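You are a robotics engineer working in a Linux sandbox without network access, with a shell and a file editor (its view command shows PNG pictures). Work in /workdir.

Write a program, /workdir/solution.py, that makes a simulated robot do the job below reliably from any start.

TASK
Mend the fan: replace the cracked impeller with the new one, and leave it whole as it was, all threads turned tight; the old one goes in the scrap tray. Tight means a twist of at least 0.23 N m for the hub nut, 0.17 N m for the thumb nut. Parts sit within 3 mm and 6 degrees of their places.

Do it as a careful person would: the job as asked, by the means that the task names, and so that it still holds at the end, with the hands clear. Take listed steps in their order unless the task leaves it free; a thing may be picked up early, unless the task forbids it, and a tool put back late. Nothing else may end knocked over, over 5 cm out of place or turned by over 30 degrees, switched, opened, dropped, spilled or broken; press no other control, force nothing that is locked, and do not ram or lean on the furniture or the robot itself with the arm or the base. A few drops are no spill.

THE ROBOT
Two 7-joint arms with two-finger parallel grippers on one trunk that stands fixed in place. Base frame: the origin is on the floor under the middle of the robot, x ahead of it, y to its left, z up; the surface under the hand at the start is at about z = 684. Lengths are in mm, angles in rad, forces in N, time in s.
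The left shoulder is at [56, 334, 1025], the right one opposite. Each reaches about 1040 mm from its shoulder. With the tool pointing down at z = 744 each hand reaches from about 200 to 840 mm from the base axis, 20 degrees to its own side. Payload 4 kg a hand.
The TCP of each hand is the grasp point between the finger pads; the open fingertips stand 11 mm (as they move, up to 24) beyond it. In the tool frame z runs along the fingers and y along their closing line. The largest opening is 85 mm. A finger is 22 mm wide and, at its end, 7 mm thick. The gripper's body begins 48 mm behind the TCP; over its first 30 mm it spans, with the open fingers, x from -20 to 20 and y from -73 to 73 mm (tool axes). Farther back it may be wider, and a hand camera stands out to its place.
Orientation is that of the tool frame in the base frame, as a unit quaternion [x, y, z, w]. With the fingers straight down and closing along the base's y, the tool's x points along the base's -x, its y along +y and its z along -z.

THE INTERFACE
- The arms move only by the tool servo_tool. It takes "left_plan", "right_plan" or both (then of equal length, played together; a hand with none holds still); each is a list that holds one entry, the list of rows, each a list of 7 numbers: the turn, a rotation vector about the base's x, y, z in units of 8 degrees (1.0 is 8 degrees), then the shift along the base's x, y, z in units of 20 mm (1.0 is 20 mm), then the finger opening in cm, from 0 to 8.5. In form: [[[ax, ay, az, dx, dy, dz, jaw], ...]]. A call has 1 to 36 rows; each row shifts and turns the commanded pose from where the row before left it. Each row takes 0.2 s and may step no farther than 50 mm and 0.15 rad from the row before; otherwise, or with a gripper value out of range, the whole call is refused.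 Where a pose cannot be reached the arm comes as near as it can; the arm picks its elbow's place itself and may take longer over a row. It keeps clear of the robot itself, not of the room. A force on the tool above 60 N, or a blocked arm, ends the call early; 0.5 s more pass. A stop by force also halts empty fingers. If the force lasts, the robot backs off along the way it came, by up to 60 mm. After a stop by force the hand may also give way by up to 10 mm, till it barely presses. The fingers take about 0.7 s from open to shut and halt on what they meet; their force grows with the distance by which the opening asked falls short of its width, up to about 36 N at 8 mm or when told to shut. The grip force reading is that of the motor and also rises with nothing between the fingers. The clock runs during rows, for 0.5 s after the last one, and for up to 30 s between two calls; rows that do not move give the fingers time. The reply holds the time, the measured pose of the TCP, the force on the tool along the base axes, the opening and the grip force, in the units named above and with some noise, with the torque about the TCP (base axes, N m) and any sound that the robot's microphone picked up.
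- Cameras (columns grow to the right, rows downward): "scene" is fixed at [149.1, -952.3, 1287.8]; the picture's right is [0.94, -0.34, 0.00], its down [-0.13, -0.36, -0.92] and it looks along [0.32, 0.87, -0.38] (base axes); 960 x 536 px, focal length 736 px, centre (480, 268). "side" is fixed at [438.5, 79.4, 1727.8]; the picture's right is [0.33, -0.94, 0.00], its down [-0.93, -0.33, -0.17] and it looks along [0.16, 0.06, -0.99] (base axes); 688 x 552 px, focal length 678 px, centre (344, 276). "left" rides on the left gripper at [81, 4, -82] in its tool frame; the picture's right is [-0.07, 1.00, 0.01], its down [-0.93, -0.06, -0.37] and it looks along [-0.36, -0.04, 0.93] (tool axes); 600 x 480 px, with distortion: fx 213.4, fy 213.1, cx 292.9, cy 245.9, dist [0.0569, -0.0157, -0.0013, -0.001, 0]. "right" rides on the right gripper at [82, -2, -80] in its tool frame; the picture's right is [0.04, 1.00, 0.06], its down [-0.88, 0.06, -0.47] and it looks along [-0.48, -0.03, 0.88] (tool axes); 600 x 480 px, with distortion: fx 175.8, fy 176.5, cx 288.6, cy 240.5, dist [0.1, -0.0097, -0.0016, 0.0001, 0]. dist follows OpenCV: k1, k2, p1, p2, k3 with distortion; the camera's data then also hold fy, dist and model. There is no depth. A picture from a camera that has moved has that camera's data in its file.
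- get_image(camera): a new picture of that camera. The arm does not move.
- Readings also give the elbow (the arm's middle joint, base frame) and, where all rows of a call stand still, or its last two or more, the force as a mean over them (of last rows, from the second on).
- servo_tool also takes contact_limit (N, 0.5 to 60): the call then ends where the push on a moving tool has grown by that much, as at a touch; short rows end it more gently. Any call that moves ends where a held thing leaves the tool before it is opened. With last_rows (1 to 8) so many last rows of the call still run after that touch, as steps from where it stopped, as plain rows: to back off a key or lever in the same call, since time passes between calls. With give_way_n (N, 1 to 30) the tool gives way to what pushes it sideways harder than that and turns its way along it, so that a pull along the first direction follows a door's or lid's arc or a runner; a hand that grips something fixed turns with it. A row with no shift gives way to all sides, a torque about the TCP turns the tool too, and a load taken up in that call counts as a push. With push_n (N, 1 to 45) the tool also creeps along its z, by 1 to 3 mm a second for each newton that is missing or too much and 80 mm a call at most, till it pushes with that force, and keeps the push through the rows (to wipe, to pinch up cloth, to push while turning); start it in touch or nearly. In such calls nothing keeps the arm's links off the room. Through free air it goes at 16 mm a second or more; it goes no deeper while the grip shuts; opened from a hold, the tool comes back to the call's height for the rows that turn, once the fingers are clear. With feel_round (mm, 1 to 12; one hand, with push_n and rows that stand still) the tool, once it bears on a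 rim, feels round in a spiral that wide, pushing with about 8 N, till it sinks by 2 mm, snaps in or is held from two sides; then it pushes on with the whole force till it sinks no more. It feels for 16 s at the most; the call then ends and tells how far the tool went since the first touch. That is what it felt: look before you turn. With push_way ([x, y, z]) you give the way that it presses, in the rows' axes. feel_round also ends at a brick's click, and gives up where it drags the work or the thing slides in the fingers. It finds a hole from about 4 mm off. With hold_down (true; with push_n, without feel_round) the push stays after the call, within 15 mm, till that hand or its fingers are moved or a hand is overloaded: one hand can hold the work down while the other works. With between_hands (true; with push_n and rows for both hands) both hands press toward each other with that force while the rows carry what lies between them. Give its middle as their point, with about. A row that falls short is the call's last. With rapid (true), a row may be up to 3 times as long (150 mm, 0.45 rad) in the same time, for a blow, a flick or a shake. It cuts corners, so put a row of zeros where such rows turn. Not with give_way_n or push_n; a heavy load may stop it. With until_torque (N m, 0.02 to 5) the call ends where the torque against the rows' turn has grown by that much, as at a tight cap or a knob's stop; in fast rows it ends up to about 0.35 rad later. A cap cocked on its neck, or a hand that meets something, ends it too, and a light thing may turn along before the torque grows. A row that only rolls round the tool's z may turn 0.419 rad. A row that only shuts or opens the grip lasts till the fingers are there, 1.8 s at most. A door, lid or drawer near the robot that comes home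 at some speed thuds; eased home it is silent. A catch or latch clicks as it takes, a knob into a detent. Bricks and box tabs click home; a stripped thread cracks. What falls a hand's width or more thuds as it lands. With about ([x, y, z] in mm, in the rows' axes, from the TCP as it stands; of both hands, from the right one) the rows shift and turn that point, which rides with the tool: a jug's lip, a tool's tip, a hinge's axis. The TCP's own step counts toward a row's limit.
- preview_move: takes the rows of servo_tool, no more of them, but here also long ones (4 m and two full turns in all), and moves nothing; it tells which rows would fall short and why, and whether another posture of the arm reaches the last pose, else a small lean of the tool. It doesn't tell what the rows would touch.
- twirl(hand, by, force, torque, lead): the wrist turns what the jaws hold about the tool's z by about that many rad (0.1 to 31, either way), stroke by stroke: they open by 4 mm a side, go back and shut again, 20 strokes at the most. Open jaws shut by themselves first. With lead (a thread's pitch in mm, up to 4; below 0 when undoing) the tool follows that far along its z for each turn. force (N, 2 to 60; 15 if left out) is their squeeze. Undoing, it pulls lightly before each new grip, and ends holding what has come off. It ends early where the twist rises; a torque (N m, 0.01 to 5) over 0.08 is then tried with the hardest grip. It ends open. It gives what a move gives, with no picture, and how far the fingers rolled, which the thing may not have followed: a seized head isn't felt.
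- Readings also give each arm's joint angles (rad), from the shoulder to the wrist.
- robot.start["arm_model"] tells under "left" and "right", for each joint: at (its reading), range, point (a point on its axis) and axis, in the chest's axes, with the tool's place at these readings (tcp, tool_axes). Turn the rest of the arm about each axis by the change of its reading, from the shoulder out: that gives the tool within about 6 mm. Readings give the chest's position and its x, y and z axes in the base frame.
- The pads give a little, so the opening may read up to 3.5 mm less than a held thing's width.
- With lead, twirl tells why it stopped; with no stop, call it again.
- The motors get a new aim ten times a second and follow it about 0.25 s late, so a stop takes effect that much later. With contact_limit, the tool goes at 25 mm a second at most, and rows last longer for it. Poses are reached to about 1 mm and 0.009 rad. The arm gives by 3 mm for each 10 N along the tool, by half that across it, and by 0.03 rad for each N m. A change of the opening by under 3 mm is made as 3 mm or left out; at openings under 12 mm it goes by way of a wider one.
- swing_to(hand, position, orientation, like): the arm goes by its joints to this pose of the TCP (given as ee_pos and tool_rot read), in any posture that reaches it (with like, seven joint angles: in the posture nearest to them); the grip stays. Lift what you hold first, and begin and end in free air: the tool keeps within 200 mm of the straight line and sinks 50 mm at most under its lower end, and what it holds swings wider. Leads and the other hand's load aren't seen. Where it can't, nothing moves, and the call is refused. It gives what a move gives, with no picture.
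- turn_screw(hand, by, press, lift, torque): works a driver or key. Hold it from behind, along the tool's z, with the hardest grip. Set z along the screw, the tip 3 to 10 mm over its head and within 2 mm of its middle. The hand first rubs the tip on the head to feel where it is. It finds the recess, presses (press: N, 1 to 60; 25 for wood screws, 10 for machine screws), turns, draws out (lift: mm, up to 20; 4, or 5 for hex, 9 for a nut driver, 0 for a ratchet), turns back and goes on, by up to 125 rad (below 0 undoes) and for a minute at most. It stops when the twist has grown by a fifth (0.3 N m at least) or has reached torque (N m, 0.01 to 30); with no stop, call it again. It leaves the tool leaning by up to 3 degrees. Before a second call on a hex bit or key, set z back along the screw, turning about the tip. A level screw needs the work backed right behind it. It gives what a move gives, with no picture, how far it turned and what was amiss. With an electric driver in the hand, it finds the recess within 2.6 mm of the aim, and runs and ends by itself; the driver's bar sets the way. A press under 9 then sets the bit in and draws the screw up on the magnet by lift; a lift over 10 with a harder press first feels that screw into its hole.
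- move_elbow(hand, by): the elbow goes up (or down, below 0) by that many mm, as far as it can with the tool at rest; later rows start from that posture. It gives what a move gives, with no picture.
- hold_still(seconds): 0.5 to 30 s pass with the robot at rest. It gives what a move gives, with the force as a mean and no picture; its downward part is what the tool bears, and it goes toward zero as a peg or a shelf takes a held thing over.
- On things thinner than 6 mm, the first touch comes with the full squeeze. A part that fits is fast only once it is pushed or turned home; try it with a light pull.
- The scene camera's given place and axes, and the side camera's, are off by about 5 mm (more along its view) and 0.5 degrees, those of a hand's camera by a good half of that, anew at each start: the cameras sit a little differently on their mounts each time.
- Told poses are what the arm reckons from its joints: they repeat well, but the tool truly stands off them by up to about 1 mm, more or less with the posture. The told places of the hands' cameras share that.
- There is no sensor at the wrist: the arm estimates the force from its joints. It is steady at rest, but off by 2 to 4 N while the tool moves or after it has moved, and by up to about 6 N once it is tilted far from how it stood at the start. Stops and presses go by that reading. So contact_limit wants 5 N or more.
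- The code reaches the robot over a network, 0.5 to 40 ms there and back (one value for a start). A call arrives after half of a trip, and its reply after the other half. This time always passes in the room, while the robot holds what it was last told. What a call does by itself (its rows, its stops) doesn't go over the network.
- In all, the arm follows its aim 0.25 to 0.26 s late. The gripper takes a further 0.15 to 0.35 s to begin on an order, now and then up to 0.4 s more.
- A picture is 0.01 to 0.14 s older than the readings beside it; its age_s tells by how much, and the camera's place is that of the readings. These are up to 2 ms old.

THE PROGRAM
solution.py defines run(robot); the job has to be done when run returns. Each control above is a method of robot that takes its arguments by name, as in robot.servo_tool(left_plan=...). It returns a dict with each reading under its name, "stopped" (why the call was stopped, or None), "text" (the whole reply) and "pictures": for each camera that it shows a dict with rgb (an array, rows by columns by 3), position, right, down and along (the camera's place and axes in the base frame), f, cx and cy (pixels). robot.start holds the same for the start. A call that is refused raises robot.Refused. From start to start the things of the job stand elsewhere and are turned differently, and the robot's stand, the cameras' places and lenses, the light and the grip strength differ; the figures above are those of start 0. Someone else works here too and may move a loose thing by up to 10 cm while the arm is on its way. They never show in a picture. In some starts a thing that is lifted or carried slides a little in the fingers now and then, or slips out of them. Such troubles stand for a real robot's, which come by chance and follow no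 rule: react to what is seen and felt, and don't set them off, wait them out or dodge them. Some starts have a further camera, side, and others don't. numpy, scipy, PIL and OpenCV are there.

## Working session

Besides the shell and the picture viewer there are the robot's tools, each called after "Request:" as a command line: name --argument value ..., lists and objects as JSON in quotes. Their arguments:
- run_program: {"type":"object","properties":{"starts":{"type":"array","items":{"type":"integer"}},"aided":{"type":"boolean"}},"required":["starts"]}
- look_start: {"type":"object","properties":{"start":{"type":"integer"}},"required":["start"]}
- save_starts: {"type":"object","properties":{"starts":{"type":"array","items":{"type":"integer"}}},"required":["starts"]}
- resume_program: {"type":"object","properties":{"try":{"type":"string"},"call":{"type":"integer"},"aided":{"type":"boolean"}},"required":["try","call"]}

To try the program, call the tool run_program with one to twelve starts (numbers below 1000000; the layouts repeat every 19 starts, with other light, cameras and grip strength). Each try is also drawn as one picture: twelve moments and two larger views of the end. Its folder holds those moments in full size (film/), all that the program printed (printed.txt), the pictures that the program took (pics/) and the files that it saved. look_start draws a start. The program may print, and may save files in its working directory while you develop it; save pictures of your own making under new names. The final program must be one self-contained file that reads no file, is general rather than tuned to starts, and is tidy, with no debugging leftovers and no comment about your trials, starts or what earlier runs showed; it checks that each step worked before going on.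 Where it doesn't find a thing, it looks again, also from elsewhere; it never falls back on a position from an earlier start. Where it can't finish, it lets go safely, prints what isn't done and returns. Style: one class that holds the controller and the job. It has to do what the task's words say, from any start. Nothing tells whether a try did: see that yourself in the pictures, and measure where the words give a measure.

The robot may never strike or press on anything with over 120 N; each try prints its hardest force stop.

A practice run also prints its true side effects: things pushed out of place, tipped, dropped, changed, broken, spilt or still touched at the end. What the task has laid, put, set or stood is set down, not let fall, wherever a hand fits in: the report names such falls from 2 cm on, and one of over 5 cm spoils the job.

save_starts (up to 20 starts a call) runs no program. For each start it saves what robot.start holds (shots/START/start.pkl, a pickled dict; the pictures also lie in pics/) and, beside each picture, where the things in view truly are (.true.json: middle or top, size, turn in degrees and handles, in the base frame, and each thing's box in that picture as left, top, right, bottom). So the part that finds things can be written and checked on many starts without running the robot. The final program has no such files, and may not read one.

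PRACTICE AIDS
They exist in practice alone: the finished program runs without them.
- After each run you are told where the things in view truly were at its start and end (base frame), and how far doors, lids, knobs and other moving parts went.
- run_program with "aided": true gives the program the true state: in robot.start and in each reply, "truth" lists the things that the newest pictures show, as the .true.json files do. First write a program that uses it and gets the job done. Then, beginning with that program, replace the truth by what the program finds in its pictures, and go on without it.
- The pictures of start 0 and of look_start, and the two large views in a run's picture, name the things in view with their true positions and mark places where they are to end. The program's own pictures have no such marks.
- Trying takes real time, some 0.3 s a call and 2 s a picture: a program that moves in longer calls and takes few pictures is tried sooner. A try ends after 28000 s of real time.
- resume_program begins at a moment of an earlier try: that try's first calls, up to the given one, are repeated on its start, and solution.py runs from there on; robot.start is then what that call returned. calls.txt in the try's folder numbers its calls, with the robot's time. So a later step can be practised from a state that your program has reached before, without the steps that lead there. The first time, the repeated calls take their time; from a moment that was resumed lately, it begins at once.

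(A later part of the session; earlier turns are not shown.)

```bash
cd /workdir && sed -n 420,900p solution.py
```

```text
            points = self.outline(rings, guess[:3], guess[3])[0]
            gaps = np.concatenate([((self.pixels(view, points[clear]) - pixels) * normals).sum(1)
                                   for view, clear, pixels, normals in edges])
            gaps = np.sign(gaps) * stray * np.sqrt(np.log1p((gaps / stray) ** 2))
            return np.r_[gaps, arm.trim / TRIM_DOUBT, guess[3] - 1]

        for span in (max(0.13 * rings[0][0], 3.0), 3.0, 2.0):
            points, outward = self.outline(rings, guess[:3], guess[3])
            edges = []
            for view in views:
                found, clear = self.find_edges(view, colour, points, outward, span)
                pixels = self.pixels(view, found[clear])
                along = self.pixels(view, (found + np.cross(outward, up(0.3)))[clear]) - pixels
                normals = along[:, ::-1] * [1, -1] / np.linalg.norm(along, axis=1, keepdims=True)
                edges.append((view, clear, pixels, normals))
            result = least_squares(misses, guess[free], args=(edges, span / 5), x_scale="jac")
            guess[free] = result.x
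            arm.trim = guess[4:].copy()
        return guess[:3].copy(), guess[3]

    def rings(self, part):
        """A part's round edges at the size of this fan."""
        return [(radius * self.wide, height * self.tall, sign)
                for radius, height, sign in part.rings]

    def find_yaw(self, views, part):
        """The yaw, nearest to the known one, at which a part's legs, ears or blades show."""
        count, angle, half_width, marks = part.marks
        yaws = part.yaw + np.linspace(-np.pi, np.pi, 721) / count
        ways = (yaws + angle)[:, None, None] + np.arange(count)[:, None] * 2 * np.pi / count
        aside = np.linspace(-2, 2, 40)
        score = 0.0
        for view in views:
            for radius, height in marks:
                spread = heading(ways) * radius + heading(ways + np.pi / 2) * (
                    half_width * aside[:, None])
                points = part.pos + up(height * self.tall) + spread * self.wide
                values, seen = self.sample(view, self.colour_map(view, part.colour), points)
                if part is self.disc:
                    rim, level, _ = self.rings(part)[0]
                    share = (level - height * self.tall) / (view.eye - points)[..., 2:]
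                    seen &= apart(points + share * (view.eye - points), part.pos) > rim + 3
                score += (seen.all(2) * (values * np.sign(1 - abs(aside))).sum(2)).sum(1)
        return yaws[ndimage.gaussian_filter1d(score, 3, mode="wrap").argmax()]

    def bare_table(self, view, places):
        """Which of a grid's places show as bare table."""
        grey = cv2.GaussianBlur(view.rgb.mean(2), (0, 0), 1.0)
        tint = np.ptp(cv2.GaussianBlur(view.rgb, (0, 0), 1.5), axis=2)
        slope = np.hypot(*np.gradient(grey))
        bare = (tint < 0.3 * grey) & (slope < 0.07 * grey + 1) & (grey < 1.85 * view.dark)
        values, seen = self.sample(view, bare.astype(np.float32), places)
        patches = ndimage.label(ndimage.binary_opening(seen & (values > 0.5)))[0]
        sizes = np.bincount(patches.ravel(), minlength=2)[1:]
        return patches == sizes.argmax() + 1

    # ---- getting about ----

    def gap(self, points, half_sides):
        """How far points lie outside a rectangle about the fan's axis."""
        local = abs((points - self.fan) @ pointing_down(self.fan_yaw))[..., :2]
        return np.linalg.norm(np.maximum(local - np.multiply(half_sides, self.wide), 0), axis=-1)

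    def skyline(self, points, girth):
        """How high things stand within a girth of each point; it slopes down beyond them."""
        things = [(self.gap(points, half_sides), height) for half_sides, height in HOUSING]
        for part in self.parts:
            radius = part.radius * self.wide
            if part.where == "fan":
                things.append((apart(points, self.fan) - radius, part.seat + part.height))
            elif part.where == "table" and part.pos is not None:
                things.append((apart(points, part.pos) - radius, part.height))
        heights = [height * self.tall - 1.5 * np.maximum(gap - girth, 0) for gap, height in things]
        return self.table + np.maximum(np.max(heights, 0), 0)

    def rise_to(self, height):
        """Goes up to a height, drawing in if the arm is too short for that."""
        start = self.arm.aim
        for point in (self.above(start, height), self.within_reach(at_height(start, height))):
            if point[2] > self.arm.aim[2] + 1:
                self.move(point)

    def safe_height(self, points):
        """The heights of the TCP at which the hand and its load clear all that is near points."""
        hang = -self.held.offset[2] if self.held else fingertip(10.0)
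        return self.skyline(points, 70) + 14 + hang

    def travel(self, pos, yaw):
        """Takes the hand to a pose, high enough to clear what stands on the way."""
        way = np.linspace(self.arm.aim, pos, 40)
        height = max(self.safe_height(way).max(), way[:, 2].min())
        self.rise_to(height)
        spans = apart(way, self.arm.shoulder)
        if spans.min() < WRIST_FOLD - 15:
            self.move(self.within_reach(at_height(way[spans.argmin()], self.arm.aim[2])))
        self.move(self.within_reach(at_height(pos, max(height, pos[2]))), yaw)
        for level in (height, self.safe_height(pos)):
            if self.above(pos, level)[2] < self.arm.aim[2] - 0.1:
                self.move(self.above(pos, level), step=25.0)
        if pos[2] < self.arm.aim[2] - 0.1:
            require(not self.move(pos, step=5.0, contact_limit=20), "the hand met something")

    def carry(self, place, yaw):
        """Takes the held part over a place, keeping it low so that it cannot fall far."""
        part, end = self.held, place - self.lever(yaw)
        way = np.linspace(self.arm.aim, end, int(apart(self.arm.aim, end) / 22) + 2)
        way[:, 2] = self.skyline(way, max(part.radius * self.wide, 22) + 12) + 13 - part.offset[2]
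        self.rise_to(way[0, 2])
        if way[0, 2] < way[-1, 2]:
            self.move(yaw=yaw)
        way[:, 2] = np.maximum(way[:, 2], self.arm.aim[2] - 33 * np.arange(len(way)))
        self.follow([self.within_reach(point) for point in way[1:]])
        self.move(self.above(end, self.arm.aim[2]), yaw)

    def look_at(self, point, distance, radius=0.0, twist=0.0):
        """Looks down on a point from a distance, with a circle of this radius in the picture."""
        eye, sight = self.arm.camera
        beyond = max(0.0, radius + 12 - distance * np.tan(sight))
        yaw = self.easy_yaw(point) + twist
        pos = self.within_reach(point + up(distance) - pointing_down(yaw) @ (eye - [beyond, 0, 0]))
        pos[2] = max(pos[2], self.safe_height(pos))
        self.travel(self.within_reach(pos), yaw)
        if not self.held:
            self.arm.jaw = 85.0
        return self.look()

    def use(self, arm):
        """Makes this the working arm, after drawing the other one out of its way."""
        if arm is not self.arm:
            self.withdraw()
            self.arm = arm

    def untangle(self):
        """Takes the empty hand up and brings the arm back into its usual posture."""
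        height = self.table + 235
        with suppress(RuntimeError):
            self.move(self.above(self.arm.aim, self.arm.aim[2] + 35), step=10.0)
        with suppress(RuntimeError):
            self.pitch_to(0.0)
        with suppress(RuntimeError):
            self.rise_to(height)
        require(self.arm.aim[2] > height - 40, f"the {self.arm.name} arm cannot rise")
        self.swing_home(height + 40)

    def withdraw(self):
        """Takes the working hand up and aside, clear of the work."""
        rest = np.array([340.0, self.arm.side * 470.0, self.table + 300])
        self.travel(rest, self.easy_yaw(rest))

    # ---- taking stock ----

    def survey(self):
        """Pictures of the table from both hands, which end with their wrists in mid range."""
        views = []
        height = max(arm.aim[2] for arm in self.arms)
        for arm in sorted(self.arms, key=lambda arm: arm.side * arm.aim[1]):
            self.arm = arm
            view = self.look()
            along = view.axes[:, 2] @ view.tool
            sight = np.arctan(0.9 * view.lens["cy"] / view.lens["f"]) + np.arcsin(along[0])
            arm.camera = (view.eye - view.tcp) @ view.tool, sight
            self.swing_home(height)
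            views += [view, self.look(), self.look_ahead()]
        return views

    def look_ahead(self):
        """A picture of the far part of the table."""
        self.pitch_to(0.5)
        view = self.look()
        self.pitch_to(0.0)
        return view

    def find_fan(self, views):
        """The centre and radius of the disc's rim, roughly."""
        lowest = min(view.tcp[2] for view in views)
        for shift in ([90, -60, 0], [-170, 0, 0], [90, 160, 0], None):
            fits = [(*peak(*self.vote(views[-6:], "white", [(radius, 0.0, 1)],
                                      [560, 0, height], 320, 5.0)), radius)
                    for height in np.arange(lowest - 420, lowest - 60, 10)
                    for radius in (68, 74, 80, 86)]
            centre, score, radius = max(fits, key=lambda found: found[1])
            if score > 0.62:
                centre, scale = self.fit(views, "white", [(radius, 0.0, 1)], centre, True)
                return centre, radius * scale
            require(shift, "the fan is nowhere to be seen")
            for self.arm in self.arms:
                mirrored = np.multiply(shift, [1, self.arm.side, 1])
                self.move(self.within_reach(self.arm.aim + mirrored))
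                views += [self.look(), self.look_ahead()]

    def feel_height(self, point, doubt):
        """The height of the surface near a point, as the shut fingertips feel it."""
        tip = fingertip(0.0)
        self.rise_to(point[2] + tip + doubt)
        self.set_jaw(0.0)
        self.travel(point + up(tip + doubt), self.clear_yaw(point))
        require(self.touch(point[2] + tip - doubt), "the fingers felt nothing under them")
        height = self.read("ee_pos")[2] - tip
        self.move(self.arm.aim + up(12))
        return height

    def map_table(self, views):
        """Notes where the table is bare, apart from the loose things that lie on it."""
        self.places = grid([520.0, 0.0, self.table], 600, CELL)[50:-50]
        bare = np.any([self.bare_table(view, self.places) for view in views], 0)
        for part in (self.new, self.tray):
            if part.pos is not None:
                bare |= apart(self.places, part.pos) < part.radius * self.wide + 18
        self.open_room = ndimage.distance_transform_edt(ndimage.binary_closing(bare)) * CELL

    def take_stock(self):
        """Finds the fan and the loose things, trims the camera and feels the heights."""
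        views = self.survey()
        rim, radius = self.find_fan(views)
        disc, rim_height = self.disc, self.disc.seat + self.disc.rings[0][1]
        self.wide = self.tall = radius / disc.radius
        self.fan, self.table = rim, rim[2] - rim_height * self.tall
        self.arm, self.worker = sorted(self.arms, key=lambda arm: self.slack(arm, rim))
        for part in self.parts:
            part.arm = self.worker
        self.use(self.worker)
        close = [self.look_at(rim, distance, radius, twist)
                 for distance, twist in ((240, 0.0), (200, -1.7), (165, 0.0), (200, 1.7))]
        rim, scale = self.fit(close, "white", [(radius, 0.0, 1)], rim, True, trim=True)
        knob = self.feel_height(rim + up(22 * self.tall), 14)
        self.table = knob - 125 * self.tall
        self.map_table(views + close)
        self.table = self.feel_height(self.free_spot(self.hub_nut, [self.worker]), 30)
        self.tall = (knob - self.table) / (disc.seat + disc.height)
        rim, rescale = self.fit(close, "white", [(radius * scale, 0.0, 1)],
                                at_height(rim, self.table + rim_height * self.tall), trim=True)
        self.wide = radius * scale * rescale / disc.radius
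        self.fan = at_height(rim, self.table)
        disc.pos = disc.home = self.fan + up(disc.seat * self.tall)
        views += close
        for part in (self.tray, self.new):
            part.pos = self.spot(views, part, self.fan, 560)
            if part.pos is None:
                self.locate(part)
        self.map_table(views)
        if min(self.leeway(self.worker, part.pos) for part in (self.tray, self.new)) < 15:
            self.relay = self.free_spot(self.new, self.arms)

    def measure_studs(self):
        """Finds the thumb nuts, and by them the fan's yaw and the home of every part."""
        self.use(self.worker)
        level = self.fan + up(THUMB_NUT["seat"] * self.tall)
        pair = Record(pos=level, yaw=self.fan_yaw, colour="brass",
                      marks=(2, 0.0, THUMB_NUT["radius"], [(STUD_RADIUS, THUMB_NUT["height"])]))
        yaw = self.find_yaw([self.look_at(level, 200, 80)], pair)
        for nut, side in zip(self.thumb_nuts, (1, -1)):
            stud = level + side * STUD_RADIUS * self.wide * heading(yaw)
            require(self.pinpoint(nut, stud), "a thumb nut is not on its stud")
            nut.home = nut.pos
        first, second = (nut.pos for nut in self.thumb_nuts)
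        require(apart((first + second) / 2, self.fan) < 3, "the studs do not match the disc")
        self.fan = at_height((first + second) / 2, self.table)
        self.fan_yaw = np.arctan2(*(first - second)[1::-1])
        for nut in self.thumb_nuts:
            nut.arm = self.arm_for(nut.home)
            if nut.arm is not self.worker:
                self.use(nut.arm)
                require(self.pinpoint(nut, nut.home), "a thumb nut is not on its stud")
                nut.home = nut.pos
        for part in (self.disc, self.guard, self.hub_nut, self.old, self.new):
            part.home = self.fan + up(part.seat * self.tall)
            part.yaw += self.fan_yaw
            if part.where == "fan":
                part.pos = part.home

    # ---- finding loose things ----

    def loose_parts(self):
        """The things that are known to stand on the table."""
        return [part for part in self.parts if part.where == "table" and part.pos is not None]

    def unclaimed(self, part, points):
        """Which points lie off the fan and off the loose things that could pass for a part."""
        free = self.gap(points, HOUSING[1][0]) > (0 if part.fallen else part.radius / 2)
        for other in self.loose_parts():
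            if other is not part and any({part.colour, other.colour} <= kin for kin in LOOKALIKES):
                radius = other.radius if part.fallen else min(other.radius, 55)
                free &= apart(points, other.pos) > radius * self.wide + 2
        return free

    def spot(self, views, part, centre, half, margin=0.0):
        """Where a part stands near a centre in these views, or None."""
        if part.fallen and part.thread:
            return self.spot_fallen(views[0], part, centre, half)
        if part is self.tray:
            places, score = self.vote_for_tray(views, centre, half)
        else:
            places, score = self.vote(views, part.colour, self.rings(part), centre, half,
                                      max(1.5, half / 150))
        if part.where == "table":
            score *= self.unclaimed(part, places)
        pos, likeness = peak(places, score)
        return pos if likeness > part.likeness + margin else None

    def spot_fallen(self, view, nut, centre, half):
        """Where a nut lies on any face, or None; notes what its shape and its bore tell of that."""
        places = grid(centre + up(12), half + 25, 1.0)
        tint = self.colour_map(view, nut.colour) * view.dark / (view.rgb.max(2) + 10)
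        values, seen = self.sample(view, cv2.GaussianBlur(tint, (0, 0), 0.7), places)
        shown = seen & (values > 0.24) & self.unclaimed(nut, places)
        labels, count = ndimage.label(
            ndimage.binary_opening(ndimage.binary_fill_holes(shown), iterations=3))
        blobs = [labels == label + 1 for label in range(count)]
        blobs = [blob for blob in blobs if blob.sum() > 150
                 and np.ptp(places[blob], axis=0).max() < 36
                 and apart(places[blob].mean(0), centre) < half + 8]
        if not blobs:
            return None
        blob = min(blobs, key=lambda blob: apart(places[blob].mean(0), centre))
        middle, core = places[blob].mean(0), places[ndimage.binary_erosion(blob, iterations=2)]
        light = self.sample(view, view.rgb.max(2), core)[0]
        bore = core[light < 0.45 * np.median(light)] - middle
        spread, axes = np.linalg.eigh(np.cov(places[blob][:, :2].T))
        axis, nut.tilted = axes[:, 0], spread[1] > 1.4 * spread[0]
        nut.shows_bore = len(bore) > 3
        if nut.shows_bore and not nut.tilted:
            axis = bore.mean(0)
            nut.tilted = np.linalg.norm(axis) > 2.5
        nut.yaw = np.arctan2(axis[1], axis[0])
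        return at_height(middle, self.table)

    def vote_for_tray(self, views, centre, half):
        """Places round a centre, and for each how much red the tray's outline holds there."""
        places = grid(centre, half + 100, CELL)
        red = np.zeros(places.shape[:2])
        count = np.zeros_like(red)
        for view in views:
            values, seen = self.sample(view, self.colour_map(view, "red"),
                                       places + up(self.tray.height * self.tall))
            red += seen * np.clip(values * 5 - 2.5, -1, 1)
            count += seen
        offsets = grid(np.zeros(3), 100, CELL) / self.wide
        scores = []
        for yaw in np.arange(18) * np.pi / 18:
            inside = np.all(abs(offsets @ pointing_down(yaw))[..., :2] * 2 < self.tray.sides, -1)
            scores.append(cv2.filter2D(red / np.maximum(count, 1), -1, inside / inside.sum()))
        score = ndimage.gaussian_filter(np.max(scores, 0), 1.0)
        return places, score * (apart(places, centre) <= half)

    def look_at_legs(self, disc):
        """Pictures from round the disc, each with a leg showing under its rim."""
        views = []
        for way in disc.yaw + disc.marks[1] + np.arange(4) * np.pi / 2:
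            stand = disc.pos + 165 * heading(way)
            if stand[0] > TRUNK_CLEARANCE + 50:
                twist = wrap(way + np.pi / 2 - self.easy_yaw(stand), np.pi)
                views.append(self.look_at(stand, 200, twist=twist))
        return views

    def trim_camera(self, part, guess):
        """Finds how far the camera sits off its given place, by turning the hand over a part."""
        top = guess + up(part.height * self.tall)
        views = [self.look_at(top, 170, part.radius, twist) for twist in (-1.6, 1.6)]
        found = [self.spot([view], part, guess, 25) for view in views]
        require(all(pos is not None for pos in found), f"the {part.name} went out of sight")
        first, second = (self.fit([view], part.colour, self.rings(part), pos)[0]
                         for view, pos in zip(views, found))
        turned = (views[0].tool - views[1].tool)[:2, :2]
        self.arm.trim[:2] = np.linalg.solve(turned, (second - first)[:2])

    def pinpoint(self, part, guess):
        """Measures a part's place from straight above a guess; tells whether it was there."""
        if part.where == "table" and not self.held and self.leeway(self.arm, guess) < 0:
            self.use(self.arm_for(guess))
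        radius = part.radius * self.wide
        top = guess + up(part.height * self.tall)
        views = [self.look_at(top, 220 if part is self.tray else 135 + radius / 2, radius)]
        pos = self.spot(views, part, guess, 25)
        if pos is None:
            return False
        if part is not self.tray and not (part.fallen and part.thread):
            if not self.arm.trim.any():
                self.trim_camera(part, pos)
                return self.pinpoint(part, pos)
            pos = self.fit(views, part.colour, self.rings(part), pos)[0]
        part.pos = pos
        if part is self.disc:
            views = self.look_at_legs(part)
        if part.marks:
            part.yaw = self.find_yaw(views, part)
        return True

    def look_round(self, point):
        """Looks at the table round a point and notes which loose things have been moved."""
        if not self.held and self.leeway(self.arm, point) < -100:
            self.use(self.arm_for(point))
        view = self.look_at(point, 280, 120)
        known = self.loose_parts()
        for part in known:
            if part is not self.old and self.spot([view], part, part.pos, 15) is None:
                pos = self.spot([view], part, part.pos, 125, margin=0.18)
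                others = [other for other in known if other is not part]
                if pos is not None and all(apart(pos, other.pos) > 18 for other in others):
                    part.pos = pos
        return view

    def locate(self, part):
        """Finds a loose part where it last was, or round that place, or anywhere on the table."""
        if part.pos is not None:
            self.look_round(part.pos)
            if self.pinpoint(part, part.pos):
                return
        centre = self.fan if part.pos is None else part.pos
        stands = [centre] + [centre + 120 * heading(way) for way in np.arange(1, 5) * np.pi / 2]
        stands += [np.array([x, y, self.table]) for y in (-380, -130, 130, 380) for x in (420, 650)]
        for stand in stands:
            stand = np.minimum(stand, [self.fan[0] + 90, np.inf, np.inf])
            guess = self.spot([self.look_round(stand)], part, stand, 180, -0.3 * part.likeness)
            if guess is not None and self.pinpoint(part, guess):
                return
        raise RuntimeError(f"the {part.name} is nowhere to be seen")

    # ---- room on the table ----

    def room(self, points, least_height=0.0, ignore=None):
        """How far points lie from anything on the table that is at least so high."""
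        cells = np.moveaxis(points[..., :2] - self.places[0, 0, :2], -1, 0) / CELL
        room = ndimage.map_coordinates(self.open_room, cells, order=1)
        for part in self.loose_parts():
            if part is not ignore and part.height >= least_height:
                room = np.minimum(room, apart(points, part.pos) - part.radius * self.wide)
        return np.minimum(room, self.gap(points, HOUSING[0][0]))

    def clear_yaw(self, pos):
        """A yaw that keeps the gripper's body and its camera off tall things at a position."""
        if apart(pos, self.fan) < 80 * self.wide:
            return self.easy_yaw(pos)
        twists = np.linspace(-2.4, 2.4, 25)
        yaws = self.easy_yaw(pos) + twists
        cost = 3 * abs(twists)
        for way, out, girth in ((np.pi, 85, 45), (np.pi / 2, 50, 25), (-np.pi / 2, 50, 25)):
            cost += np.maximum(girth - self.room(pos + out * heading(yaws + way), 50), 0)
        return yaws[cost.argmin()]

    def leeway(self, arm, points):
        """How far places on the table lie inside the area that an arm works in."""
        return np.min([self.slack(arm, points + up(90)), apart(points, arm.shoulder) - WRIST_FOLD,
                       arm.side * points[..., 1] + 220], 0)

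    def arm_for(self, pos, leeway=0.0):
        """The arm that works on the fan if it reaches a place, else the one that reaches best."""
        if self.leeway(self.worker, pos) > leeway:
            return self.worker
        return max(self.arms, key=lambda arm: self.leeway(arm, pos))

    def free_spot(self, part, arms):
        """The place nearest to a part's home with room for it and for the hands of these arms."""
        places = self.places
        room = self.room(places, ignore=part)
        if self.relay is not None and len(arms) == 1:
            room = np.minimum(room, apart(places, self.relay) - self.new.radius * self.wide)
        spares = [room - part.radius * self.wide - 34, self.room(places, 50, part) - 80]
        spares += [self.leeway(arm, places) - 40 for arm in arms]
        if part.fallen:
            spares += [spares[1] - 70, 12 - 3 * abs(apart(places, arms[0].shoulder) - TIPPING_SPAN)]
        behind = np.maximum(places[..., 0] - self.fan[0], 0)
        home = self.fan if part.home is None else part.home
        cost = apart(places, home) + behind - 20 * np.minimum(np.min(spares, 0), 0)
        return peak(places, -cost)[0]

    def checked_spot(self, part, arms):
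        """A free spot that is still free after a fresh look at it."""
        spot = self.free_spot(part, arms)
        for _ in range(4):
            self.look_round(spot)
            seen, spot = spot, self.free_spot(part, arms)
            if apart(seen, spot) < 30:
                break
        return spot

    # ---- handling ----

    def grip_height(self, part, foot):
        """The height of the TCP that holds a part whose foot is at this height."""
        return foot + part.grip[1] * self.tall + fingertip(part.grip[0] * self.wide)
```

```bash
cd /workdir && sed -n 900,1382p solution.py
```

```text
    def is_gripped(self, part):
        """Whether the fingers are halted by something as wide as a part's boss."""
        width = self.read("width")
        play = 11 if part.fallen else 3
        return width > self.arm.jaw + 2 and abs(width - part.grip[0] * self.wide) < play

    def open_for(self, part):
        """Asks for an opening that just clears a part; the guard leaves a thumb nut little room."""
        tight = part.where == "fan" and part.colour == "brass"
        self.arm.jaw = part.grip[0] * self.wide + (6.5 if tight else 11)

    def straddle(self, part, yaw):
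        """Brings the open fingers down on both sides of a part's boss."""
        pos = at_height(part.pos, self.grip_height(part, part.pos[2]))
        hover = pos + up((part.height - part.grip[1]) * self.tall + 5)
        self.open_for(part)
        self.travel(hover, yaw)
        self.settle(hover, yaw, 0.5)
        require(not self.touch(pos[2]), f"the fingers landed on top of the {part.name}")

    def take_hold(self, part):
        """Shuts the fingers on a part that they straddle."""
        if self.set_jaw(0.0) < 10 and part.where == "fan":
            self.note_fall(part, part.pos)
        require(self.is_gripped(part), f"the fingers missed the {part.name}")
        self.note_hold(part)

    def note_hold(self, part):
        """Notes how a part sits between the fingers that have just shut on it."""
        tcp, yaw = self.read("ee_pos"), self.tool_yaw()
        part.offset = np.array([(part.pos - tcp) @ heading(yaw), 0.0, part.pos[2] - tcp[2]])
        part.turn = part.yaw - yaw
        self.held = part

    def note_fall(self, part, pos):
        """Notes that a part has to be sought on the table near a position, on any face."""
        part.pos, part.where, part.fallen = at_height(pos, self.table), "table", True

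    def lever(self, yaw):
        """The way from the TCP to the foot of the held part, at this yaw of the tool."""
        return Rotation.from_euler("z", yaw).apply(self.held.offset)

    def foot(self):
        """Where the held part is."""
        return self.read("ee_pos") + self.lever(self.tool_yaw())

    def stroke(self, turn, lead, **options):
        """Turns the held part while pulling or pushing it lightly; tells how far it rose."""
        start = self.read("ee_pos")[2]
        self.move(at_height(self.arm.aim, start + lead), self.arm.yaw + turn, **options)
        return self.read("ee_pos")[2] - start

    def wring(self, lead):
        """Works an impeller along a tight shaft by twisting it to and fro."""
        self.adopt_pose()
        for turn in (0.8, -1.6, 0.8):
            self.stroke(turn, lead)

    def lift(self):
        """Draws the held part straight up, off the table or clear of its pins."""
        part = self.held
        on_pins = apart(self.foot(), self.fan) < 80 * self.wide
        top = self.table + (part.perch * self.tall + 5 if on_pins else 12)
        for _ in range(8):
            stuck = self.move(at_height(self.arm.aim, max(top, self.foot()[2]) - part.offset[2]),
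                              step=3.0, contact_limit=12)
            if not (stuck and on_pins and self.is_gripped(part)):
                break
            self.adopt_pose()
            if "impeller" in part.name:
                self.wring(6.0)
        require(self.is_gripped(part) and self.foot()[2] > top - 3,
                f"the {part.name} did not come up")
        part.where = "hand"

    def grasp(self, part):
        """Takes hold of a part where it is known to be."""
        self.straddle(part, self.clear_yaw(part.pos))
        self.take_hold(part)

    def pick(self, part):
        """Picks a part up; a loose one is looked for first, since it may have been moved."""
        if part.where == "table":
            self.locate(part)
        self.grasp(part)
        self.lift()

    def let_go(self, where):
        """Opens the fingers from the held part, which stands by now, and rises clear of it."""
        part = self.held
        part.pos, part.yaw, part.where = self.foot(), self.tool_yaw() + part.turn, where
        self.held = None
        self.open_for(part)
        self.move(at_height(self.arm.aim, self.read("ee_pos")[2]), rest=3)
        self.move(self.arm.aim + up(20), step=10.0)

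    def set_down(self, spot, yaw=None):
        """Stands the held part on a spot, by touch."""
        part = self.held
        self.carry(spot, self.clear_yaw(spot) if yaw is None else yaw)
        touched = self.touch(spot[2] - part.offset[2] - 12) and self.is_gripped(part)
        require(touched and self.foot()[2] < spot[2] + 12, f"the {part.name} found no footing")
        self.let_go("table")
        part.pos[2] = spot[2]

    def fetch(self, part, arm):
        """Gets a part into an arm's grip; if need be the other arm first sets it within reach."""
        if part.where == "table" and self.leeway(arm, part.pos) >= 0:
            self.use(arm)
            self.pick(part)
            if self.arm is not arm:
                self.set_down(self.free_spot(part, self.arms))
        else:
            self.use(self.worker if part.where == "fan" else self.arm_for(part.pos))
            spot = None if self.arm is arm else self.checked_spot(part, self.arms)
            self.pick(part)
            if self.arm is not arm:
                self.set_down(spot)
        if not self.held:
            self.use(arm)
            self.pick(part)
        require(self.arm is arm, f"the {part.name} is out of the {arm.name} arm's reach")

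    def jiggle(self, pos, attempt):
        """Rubs the held part lightly round a position, so that its holes can find their pins."""
        reach, twist = JIGGLES[attempt]
        angles = np.linspace(0, 6 * np.pi, 31)
        swell = np.interp(angles, [0, 3, 12, angles[-1]], [0, 1, 1, 0.6])
        loops = heading(angles + 2.4 * attempt) * reach * swell[:, None]
        self.follow(at_height(pos, self.read("ee_pos")[2] - 1.7) + loops,
                    twist * swell * np.sin(angles * 2 / 3))

    def insert(self, yaw, rest):
        """Lowers the held part onto its pins till its foot is at the height of rest."""
        part = self.held
        perch = self.table + part.perch * self.tall
        hover = at_height(part.home, perch + 5) - self.lever(yaw)
        self.carry(part.home, yaw)
        if not self.touch(hover[2]):
            self.settle(hover, yaw)
        for attempt in range(len(JIGGLES) if part.thread or part is self.new else 3):
            if self.lower(rest):
                return
            self.move(yaw=yaw)
            self.jiggle(hover, attempt)
            self.adopt_pose()
        require(self.lower(rest), f"the {part.name} did not go onto its seat")

    def lower(self, rest):
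        """Lowers the held part by touch; tells whether its foot got down to the height of rest."""
        part = self.held
        perch = self.table + part.perch * self.tall
        for _ in range(7):
            self.touch(rest - part.offset[2] - 6)
            require(self.is_gripped(part), f"the {part.name} left the fingers")
            foot = self.foot()[2]
            if part is self.new and rest + 0.7 < foot < perch - 5:
                self.wring(-4.5)
            if self.foot()[2] > foot - 1.5:
                break
        return foot < rest + min(4.5, (perch - rest) / 2.2)

    # ---- fallen nuts ----

    def is_upright(self, nut):
        """An upright hub nut hides its bore; a thumb nut shows it and is broad at the top."""
        if nut.tilted or nut.shows_bore == (nut is self.hub_nut):
            return False
        top = nut.pos + up(nut.height * self.tall)
        felt = self.feel_height(top, 12)
        nut.tilted = felt > top[2] + 2.2
        if nut.tilted or nut is self.hub_nut:
            return not nut.tilted
        self.open_for(nut)
        self.move(rest=2)
        self.touch(felt - 2.3 + fingertip(18.0))
        halted = self.set_jaw(16.0 * self.wide) > 18.5 * self.wide
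        rode_up = self.read("ee_pos")[2] - fingertip(18.0) > felt - 0.6
        self.open_for(nut)
        self.move(rest=2)
        self.rise_to(self.arm.aim[2] + 20)
        return halted or rode_up

    def drag_out(self, nut, spot):
        """Moves a fallen nut as it lies to a spot, where its axis points at the shoulder."""
        easy = self.easy_yaw(nut.pos)
        yaws = easy + wrap(nut.yaw - easy, np.pi) + np.array([0.0, -np.pi / 2, np.pi / 2])
        room = np.min([self.room(nut.pos + side * 27 * heading(yaws + np.pi / 2), ignore=nut)
                       for side in (1, -1)], 0)
        best = np.argmax(np.minimum(room, 12) - abs(yaws - yaws[0]) - abs(yaws - easy) / 2)
        self.arm.jaw = np.clip(26 + room[best], 30, 55)
        grip = nut.pos + up(3 + fingertip(nut.grip[0]))
        self.travel(grip + up(26), yaws[best])
        self.touch(grip[2])
        require(self.set_jaw(0.0) > 8, f"the fingers missed the fallen {nut.name}")
        self.note_hold(nut)
        self.lift()
        easy = self.easy_yaw(spot)
        self.set_down(spot, easy + wrap(-nut.turn, np.pi))

    def tip_over(self, nut):
        """Turns a fallen nut onto its next face, by leaning the hand from one side to the other."""
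        easy = self.easy_yaw(nut.pos)
        yaw = easy + nut.tilted * wrap(nut.yaw - easy, np.pi)

        def stance(pitch, height):
            return nut.pos + up(height) - pointing_down(yaw, pitch) @ up(fingertip(nut.grip[0]) - 3)

        self.arm.jaw = 44.0
        self.travel(stance(-0.45, 35), yaw)
        self.pitch_to(-0.45)
        self.touch(stance(-0.45, 8.5)[2])
        require(self.set_jaw(0.0) > 8, f"the fingers missed the fallen {nut.name}")
        self.move(stance(0.9, 40), step=10.0)
        self.pitch_to(0.9)
        self.touch(stance(0.9, 5)[2])
        self.set_jaw(36.0)
        self.untangle()

    def stand_up(self, part):
        """Finds a part that has fallen and, if it is a nut, gets it back on its foot."""
        for _ in range(9):
            self.locate(part)
            if not part.thread or self.is_upright(part):
                part.fallen = False
                return
            spot = self.free_spot(part, [self.arm])
            if apart(spot, part.pos) > 24:
                self.drag_out(part, spot)
            else:
                self.tip_over(part)
        raise RuntimeError(f"the {part.name} does not stand up")

    # ---- threads ----

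    def reckon_rise(self, nut):
        """Places a nut on its thread by its turns, but no lower than the fingers can follow it."""
        least, most = nut.fenced * self.tall, (nut.thread - nut.seat) * self.tall
        nut.pos = nut.home + up(np.clip(nut.wound / (2 * np.pi) * PITCH, least, most))

    def wind_back(self, nut, twist):
        """Opens the fingers from a nut on its thread and turns the wrist for the next stroke."""
        self.reckon_rise(nut)
        axis = at_height(nut.pos, self.grip_height(nut, nut.pos[2]))
        yaw = self.easy_yaw(axis) + twist
        self.held = None
        self.open_for(nut)
        self.move(axis, rest=1)
        if nut.fenced:
            self.rise_to(self.grip_height(nut, self.table + nut.thread * self.tall) + 2.5)
            self.move(yaw=yaw)
        self.settle(axis, yaw, 0.9)

    def reach_for(self, nut):
        """Straddles a nut on its thread with the fingers across the line of the studs."""
        self.reckon_rise(nut)
        near = self.easy_yaw(nut.home) - 1.1
        self.straddle(nut, near + wrap(self.fan_yaw - near, np.pi))

    def unscrew(self, nut):
        """Turns a nut, stroke by stroke, till it follows a light pull."""
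        self.reach_for(nut)
        for _ in range(18):
            self.wind_back(nut, -HALF_STROKE)
            self.take_hold(nut)
            rise = self.stroke(2 * HALF_STROKE, 4.0 if nut.wound > 0 else 1.0)
            nut.wound += 2 * HALF_STROKE
            if rise > 2.6:
                return
        raise RuntimeError(f"the {nut.name} does not come off")

    def start_thread(self, nut):
        """Sets a nut on its pin and turns it till it withstands a light pull."""
        self.fetch(nut, nut.arm)
        yaw = self.easy_yaw(nut.home)
        self.insert(yaw, self.table + nut.thread * self.tall)
        for attempt in range(4):
            self.move(yaw=yaw + HALF_STROKE)
            self.stroke(-2 * HALF_STROKE, -3.0, until_torque=0.4)
            if self.stroke(0.0, 4.0, rest=1) < 2.0:
                nut.where = "fan"
                nut.wound -= 2 * HALF_STROKE
                return
            self.touch(self.arm.aim[2] - 10)
            self.jiggle(nut.home - self.lever(self.arm.yaw), attempt)
            self.touch(self.arm.aim[2] - 10)
        raise RuntimeError(f"the thread of the {nut.name} does not take")

    def screw_on(self, nut):
        """Runs a nut down with a light grip, tightens it and feels whether it is on its seat."""
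        if nut.where == "fan":
            self.use(nut.arm)
            self.reach_for(nut)
        else:
            self.start_thread(nut)
        while nut.wound > HALF_STROKE:
            nut.wound -= HALF_STROKE
            self.wind_back(nut, HALF_STROKE)
            self.set_jaw(nut.grip[0] * self.wide - 2.5)
            self.stroke(-2 * HALF_STROKE, -PITCH, until_torque=0.3)
            nut.wound -= HALF_STROKE
        self.wind_back(nut, 0.0)
        for _ in range(10):
            self.reply = self.robot.twirl(hand=self.arm.name, by=6.0, force=20, torque=nut.torque,
                                          lead=PITCH)
            self.adopt_pose()
            tight = "rose to the torque" in (self.reply["stopped"] or "")
            self.wind_back(nut, 0.0)
            if tight:
                break
        require(tight, f"the {nut.name} does not get tight")
        top = nut.home + up(nut.height * self.tall)
        if self.feel_height(top, 9) > top[2] + 2:
            self.unscrew(nut)
            self.lift()
            raise RuntimeError(f"the {nut.name} jammed short of its seat")

    # ---- the job ----

    def pull_loose(self, disc):
        """Pulls the disc out of its catches; a stretched arm has to lean its hand to do so."""
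        width = disc.grip[0] * self.wide
        for pitch, elbow, twist in PULLING_POSTURES:
            yaw = self.easy_yaw(disc.pos)
            tip = disc.pos + up(disc.grip[1] * self.tall + 5 * np.sin(pitch))
            self.arm.jaw = width + 11
            self.travel(tip + up(fingertip(width) + 20), yaw)
            self.pitch_to(pitch)
            self.shift_elbow(elbow)
            yaw += twist * np.sign((self.read("elbow") - tip) @ heading(yaw + np.pi / 2))
            pos = tip - pointing_down(yaw, pitch) @ [-10 * np.sin(pitch), 0.0, fingertip(width)]
            self.settle(pos + up(22), yaw, 0.5)
            require(not self.touch(pos[2]), "the fingers landed on top of the knob")
            self.take_hold(disc)
            self.move(self.arm.aim + up(28 if pitch else 18), step=2.0, contact_limit=50)
            self.move(rest=3)
            risen = self.foot()[2] > disc.pos[2] + 10 and self.is_gripped(disc)
            if risen and not pitch:
                return
            if risen:
                self.touch(pos[2] - 2, 5)
            self.move(at_height(self.arm.aim, self.read("ee_pos")[2]), step=5.0)
            self.let_go("fan")
            self.shift_elbow(-elbow)
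            self.pitch_to(0.0)
            if risen or "pop" in self.last_sound:
                return self.grasp(disc)
            disc.pos = disc.home
        raise RuntimeError("the front disc does not come loose")

    def take_off(self, part):
        """Takes a part off the fan and stands it on the table."""
        if part.where == "fan":
            self.use(part.arm)
            spot = self.checked_spot(part, [part.arm])
            if part is self.disc:
                self.pull_loose(part)
            elif part.thread:
                self.unscrew(part)
            else:
                self.grasp(part)
            self.lift()
            self.set_down(spot)

    def scrap(self, part):
        """Stands a part in the middle of the scrap tray and looks that the tray is round it."""
        self.use(self.arm_for(self.tray.pos))
        self.locate(self.tray)
        self.fetch(part, self.arm_for(self.tray.pos))
        require(self.leeway(self.arm, self.tray.pos) > -8, "the tray is out of reach")
        self.set_down(self.tray.pos + up(self.tray.floor * self.tall))
        view = self.look_at(part.pos, 200, 70)
        ring = self.outline([(part.radius + 7, 10, 1)], part.pos, self.wide)[0]
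        part.pos[2] = self.table
        require(np.mean(self.sample(view, self.colour_map(view, "red"), ring)[0] > 0.2) > 0.8,
                f"the {part.name} is not in the tray")

    def put_on(self, part):
        """Sets a part on its seat in the fan, turned as the fan is."""
        self.take_off(part)
        self.fetch(part, self.worker)
        easy = self.easy_yaw(part.home)
        period = 2 * np.pi / (part.marks[0] if part is self.new else 1)
        self.insert(easy + wrap(self.fan_yaw - part.turn - easy, period),
                    part.home[2] + (4 if part is self.disc else 0))
        self.let_go("fan")
        if part is self.guard:
            self.check_ears(part)
        if part is self.disc:
            self.press_home(part)

    def check_ears(self, guard):
        """Looks that the guard's ears are on the studs; beside them it would sink just as far."""
        spokes = Record(pos=guard.home, yaw=self.fan_yaw, colour=guard.colour, marks=guard.spokes)
        guard.yaw = self.find_yaw([self.look_at(guard.home, 200, 80)], spokes)
        require(abs(guard.yaw - self.fan_yaw) < 0.07, "the ears of the guard missed the studs")

    def press_home(self, disc):
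        """Presses on the disc's knob till it snaps in and is as low as it was found."""
        knob = disc.home + up(disc.height * self.tall)
        for force in (0, 30, 48, 57):
            if force:
                self.touch(knob[2] + fingertip(0.0) - SPRINGINESS * force, force)
                self.move(self.above(self.arm.aim, knob[2] + fingertip(0.0) + 16), step=10.0)
            proud = self.feel_height(knob, 16) - knob[2]
            disc.pos = disc.home + up(proud)
            require(proud < 8, "the legs of the front disc missed their holes")
            if force and proud < 1.5 and "snap" in self.last_sound:
                return
        raise RuntimeError("the front disc does not go home")

    def recover(self, on_the_spot):
        """Leaves the hand empty and clear after a step that went wrong, and notes what fell.

        A held part is stood on a free spot, or as a last resort on whatever is under it.
        """
        part = self.held
        with suppress(RuntimeError):
            self.move(self.read("ee_pos"))
        if part and part.where == "hand" and self.is_gripped(part):
            if not on_the_spot:
                self.lift()
                self.set_down(self.free_spot(part, [self.arm]))
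                return
            self.touch(self.table - part.offset[2] - 12)
        if part and part.where == "hand" and apart(self.foot(), part.home) < 8:
            part.pos, part.where = part.home, "fan"
        elif part and part.where != "fan":
            self.note_fall(part, self.foot())
        self.held = None
        self.set_jaw(min(float(self.read("width")) + 6.5, 85.0))
        if self.table is not None:
            self.untangle()

    def attempt(self, name, action, *arguments):
        """Carries out an action and tells whether it worked."""
        try:
            action(*arguments)
            return True
        except (RuntimeError, self.robot.Refused) as trouble:
            print(f"Trouble when trying to {name}: {trouble}")
            return False

    def take_step(self, action, *arguments):
        """Carries out a step of the job, after seeing to whatever has fallen."""
        for part in self.parts:
            if part.fallen:
                self.stand_up(part)
        action(*arguments)

    def persist(self, name, *step):
        """Tries a step till it works, freeing the hand after each miss; tells whether it did."""
        for _ in range(TRIES):
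            if self.attempt(name, self.take_step, *step):
                return True
            for on_the_spot in (False, False, True, True):
                if self.attempt("free the hand", self.recover, on_the_spot):
                    break
        return False

    def run(self):
        """Does the job step by step, draws the hands back and tells how far it got."""
        steps = [("find the fan and its parts", self.take_stock),
                 ("take the front disc off", self.take_off, self.disc),
                 ("find the thumb nuts", self.measure_studs)]
        steps += [(f"take the {part.name} off", self.take_off, part)
                  for part in (*self.thumb_nuts, self.guard, self.hub_nut)]
        steps += [("put the cracked impeller in the tray", self.scrap, self.old)]
        steps += [(f"fit the {part.name}", self.screw_on if part.thread else self.put_on, part)
                  for part in (self.new, self.hub_nut, self.guard, *self.thumb_nuts, self.disc)]
        while steps and self.persist(*steps[0]):
            del steps[0]
        if self.table is not None:
            self.attempt("draw the hands back", self.withdraw)
        if steps:
            print("Not done:", "; ".join(step[0] for step in steps))
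        else:
            print("The fan is mended.")


def run(robot):
    FanRepair(robot).run()
```

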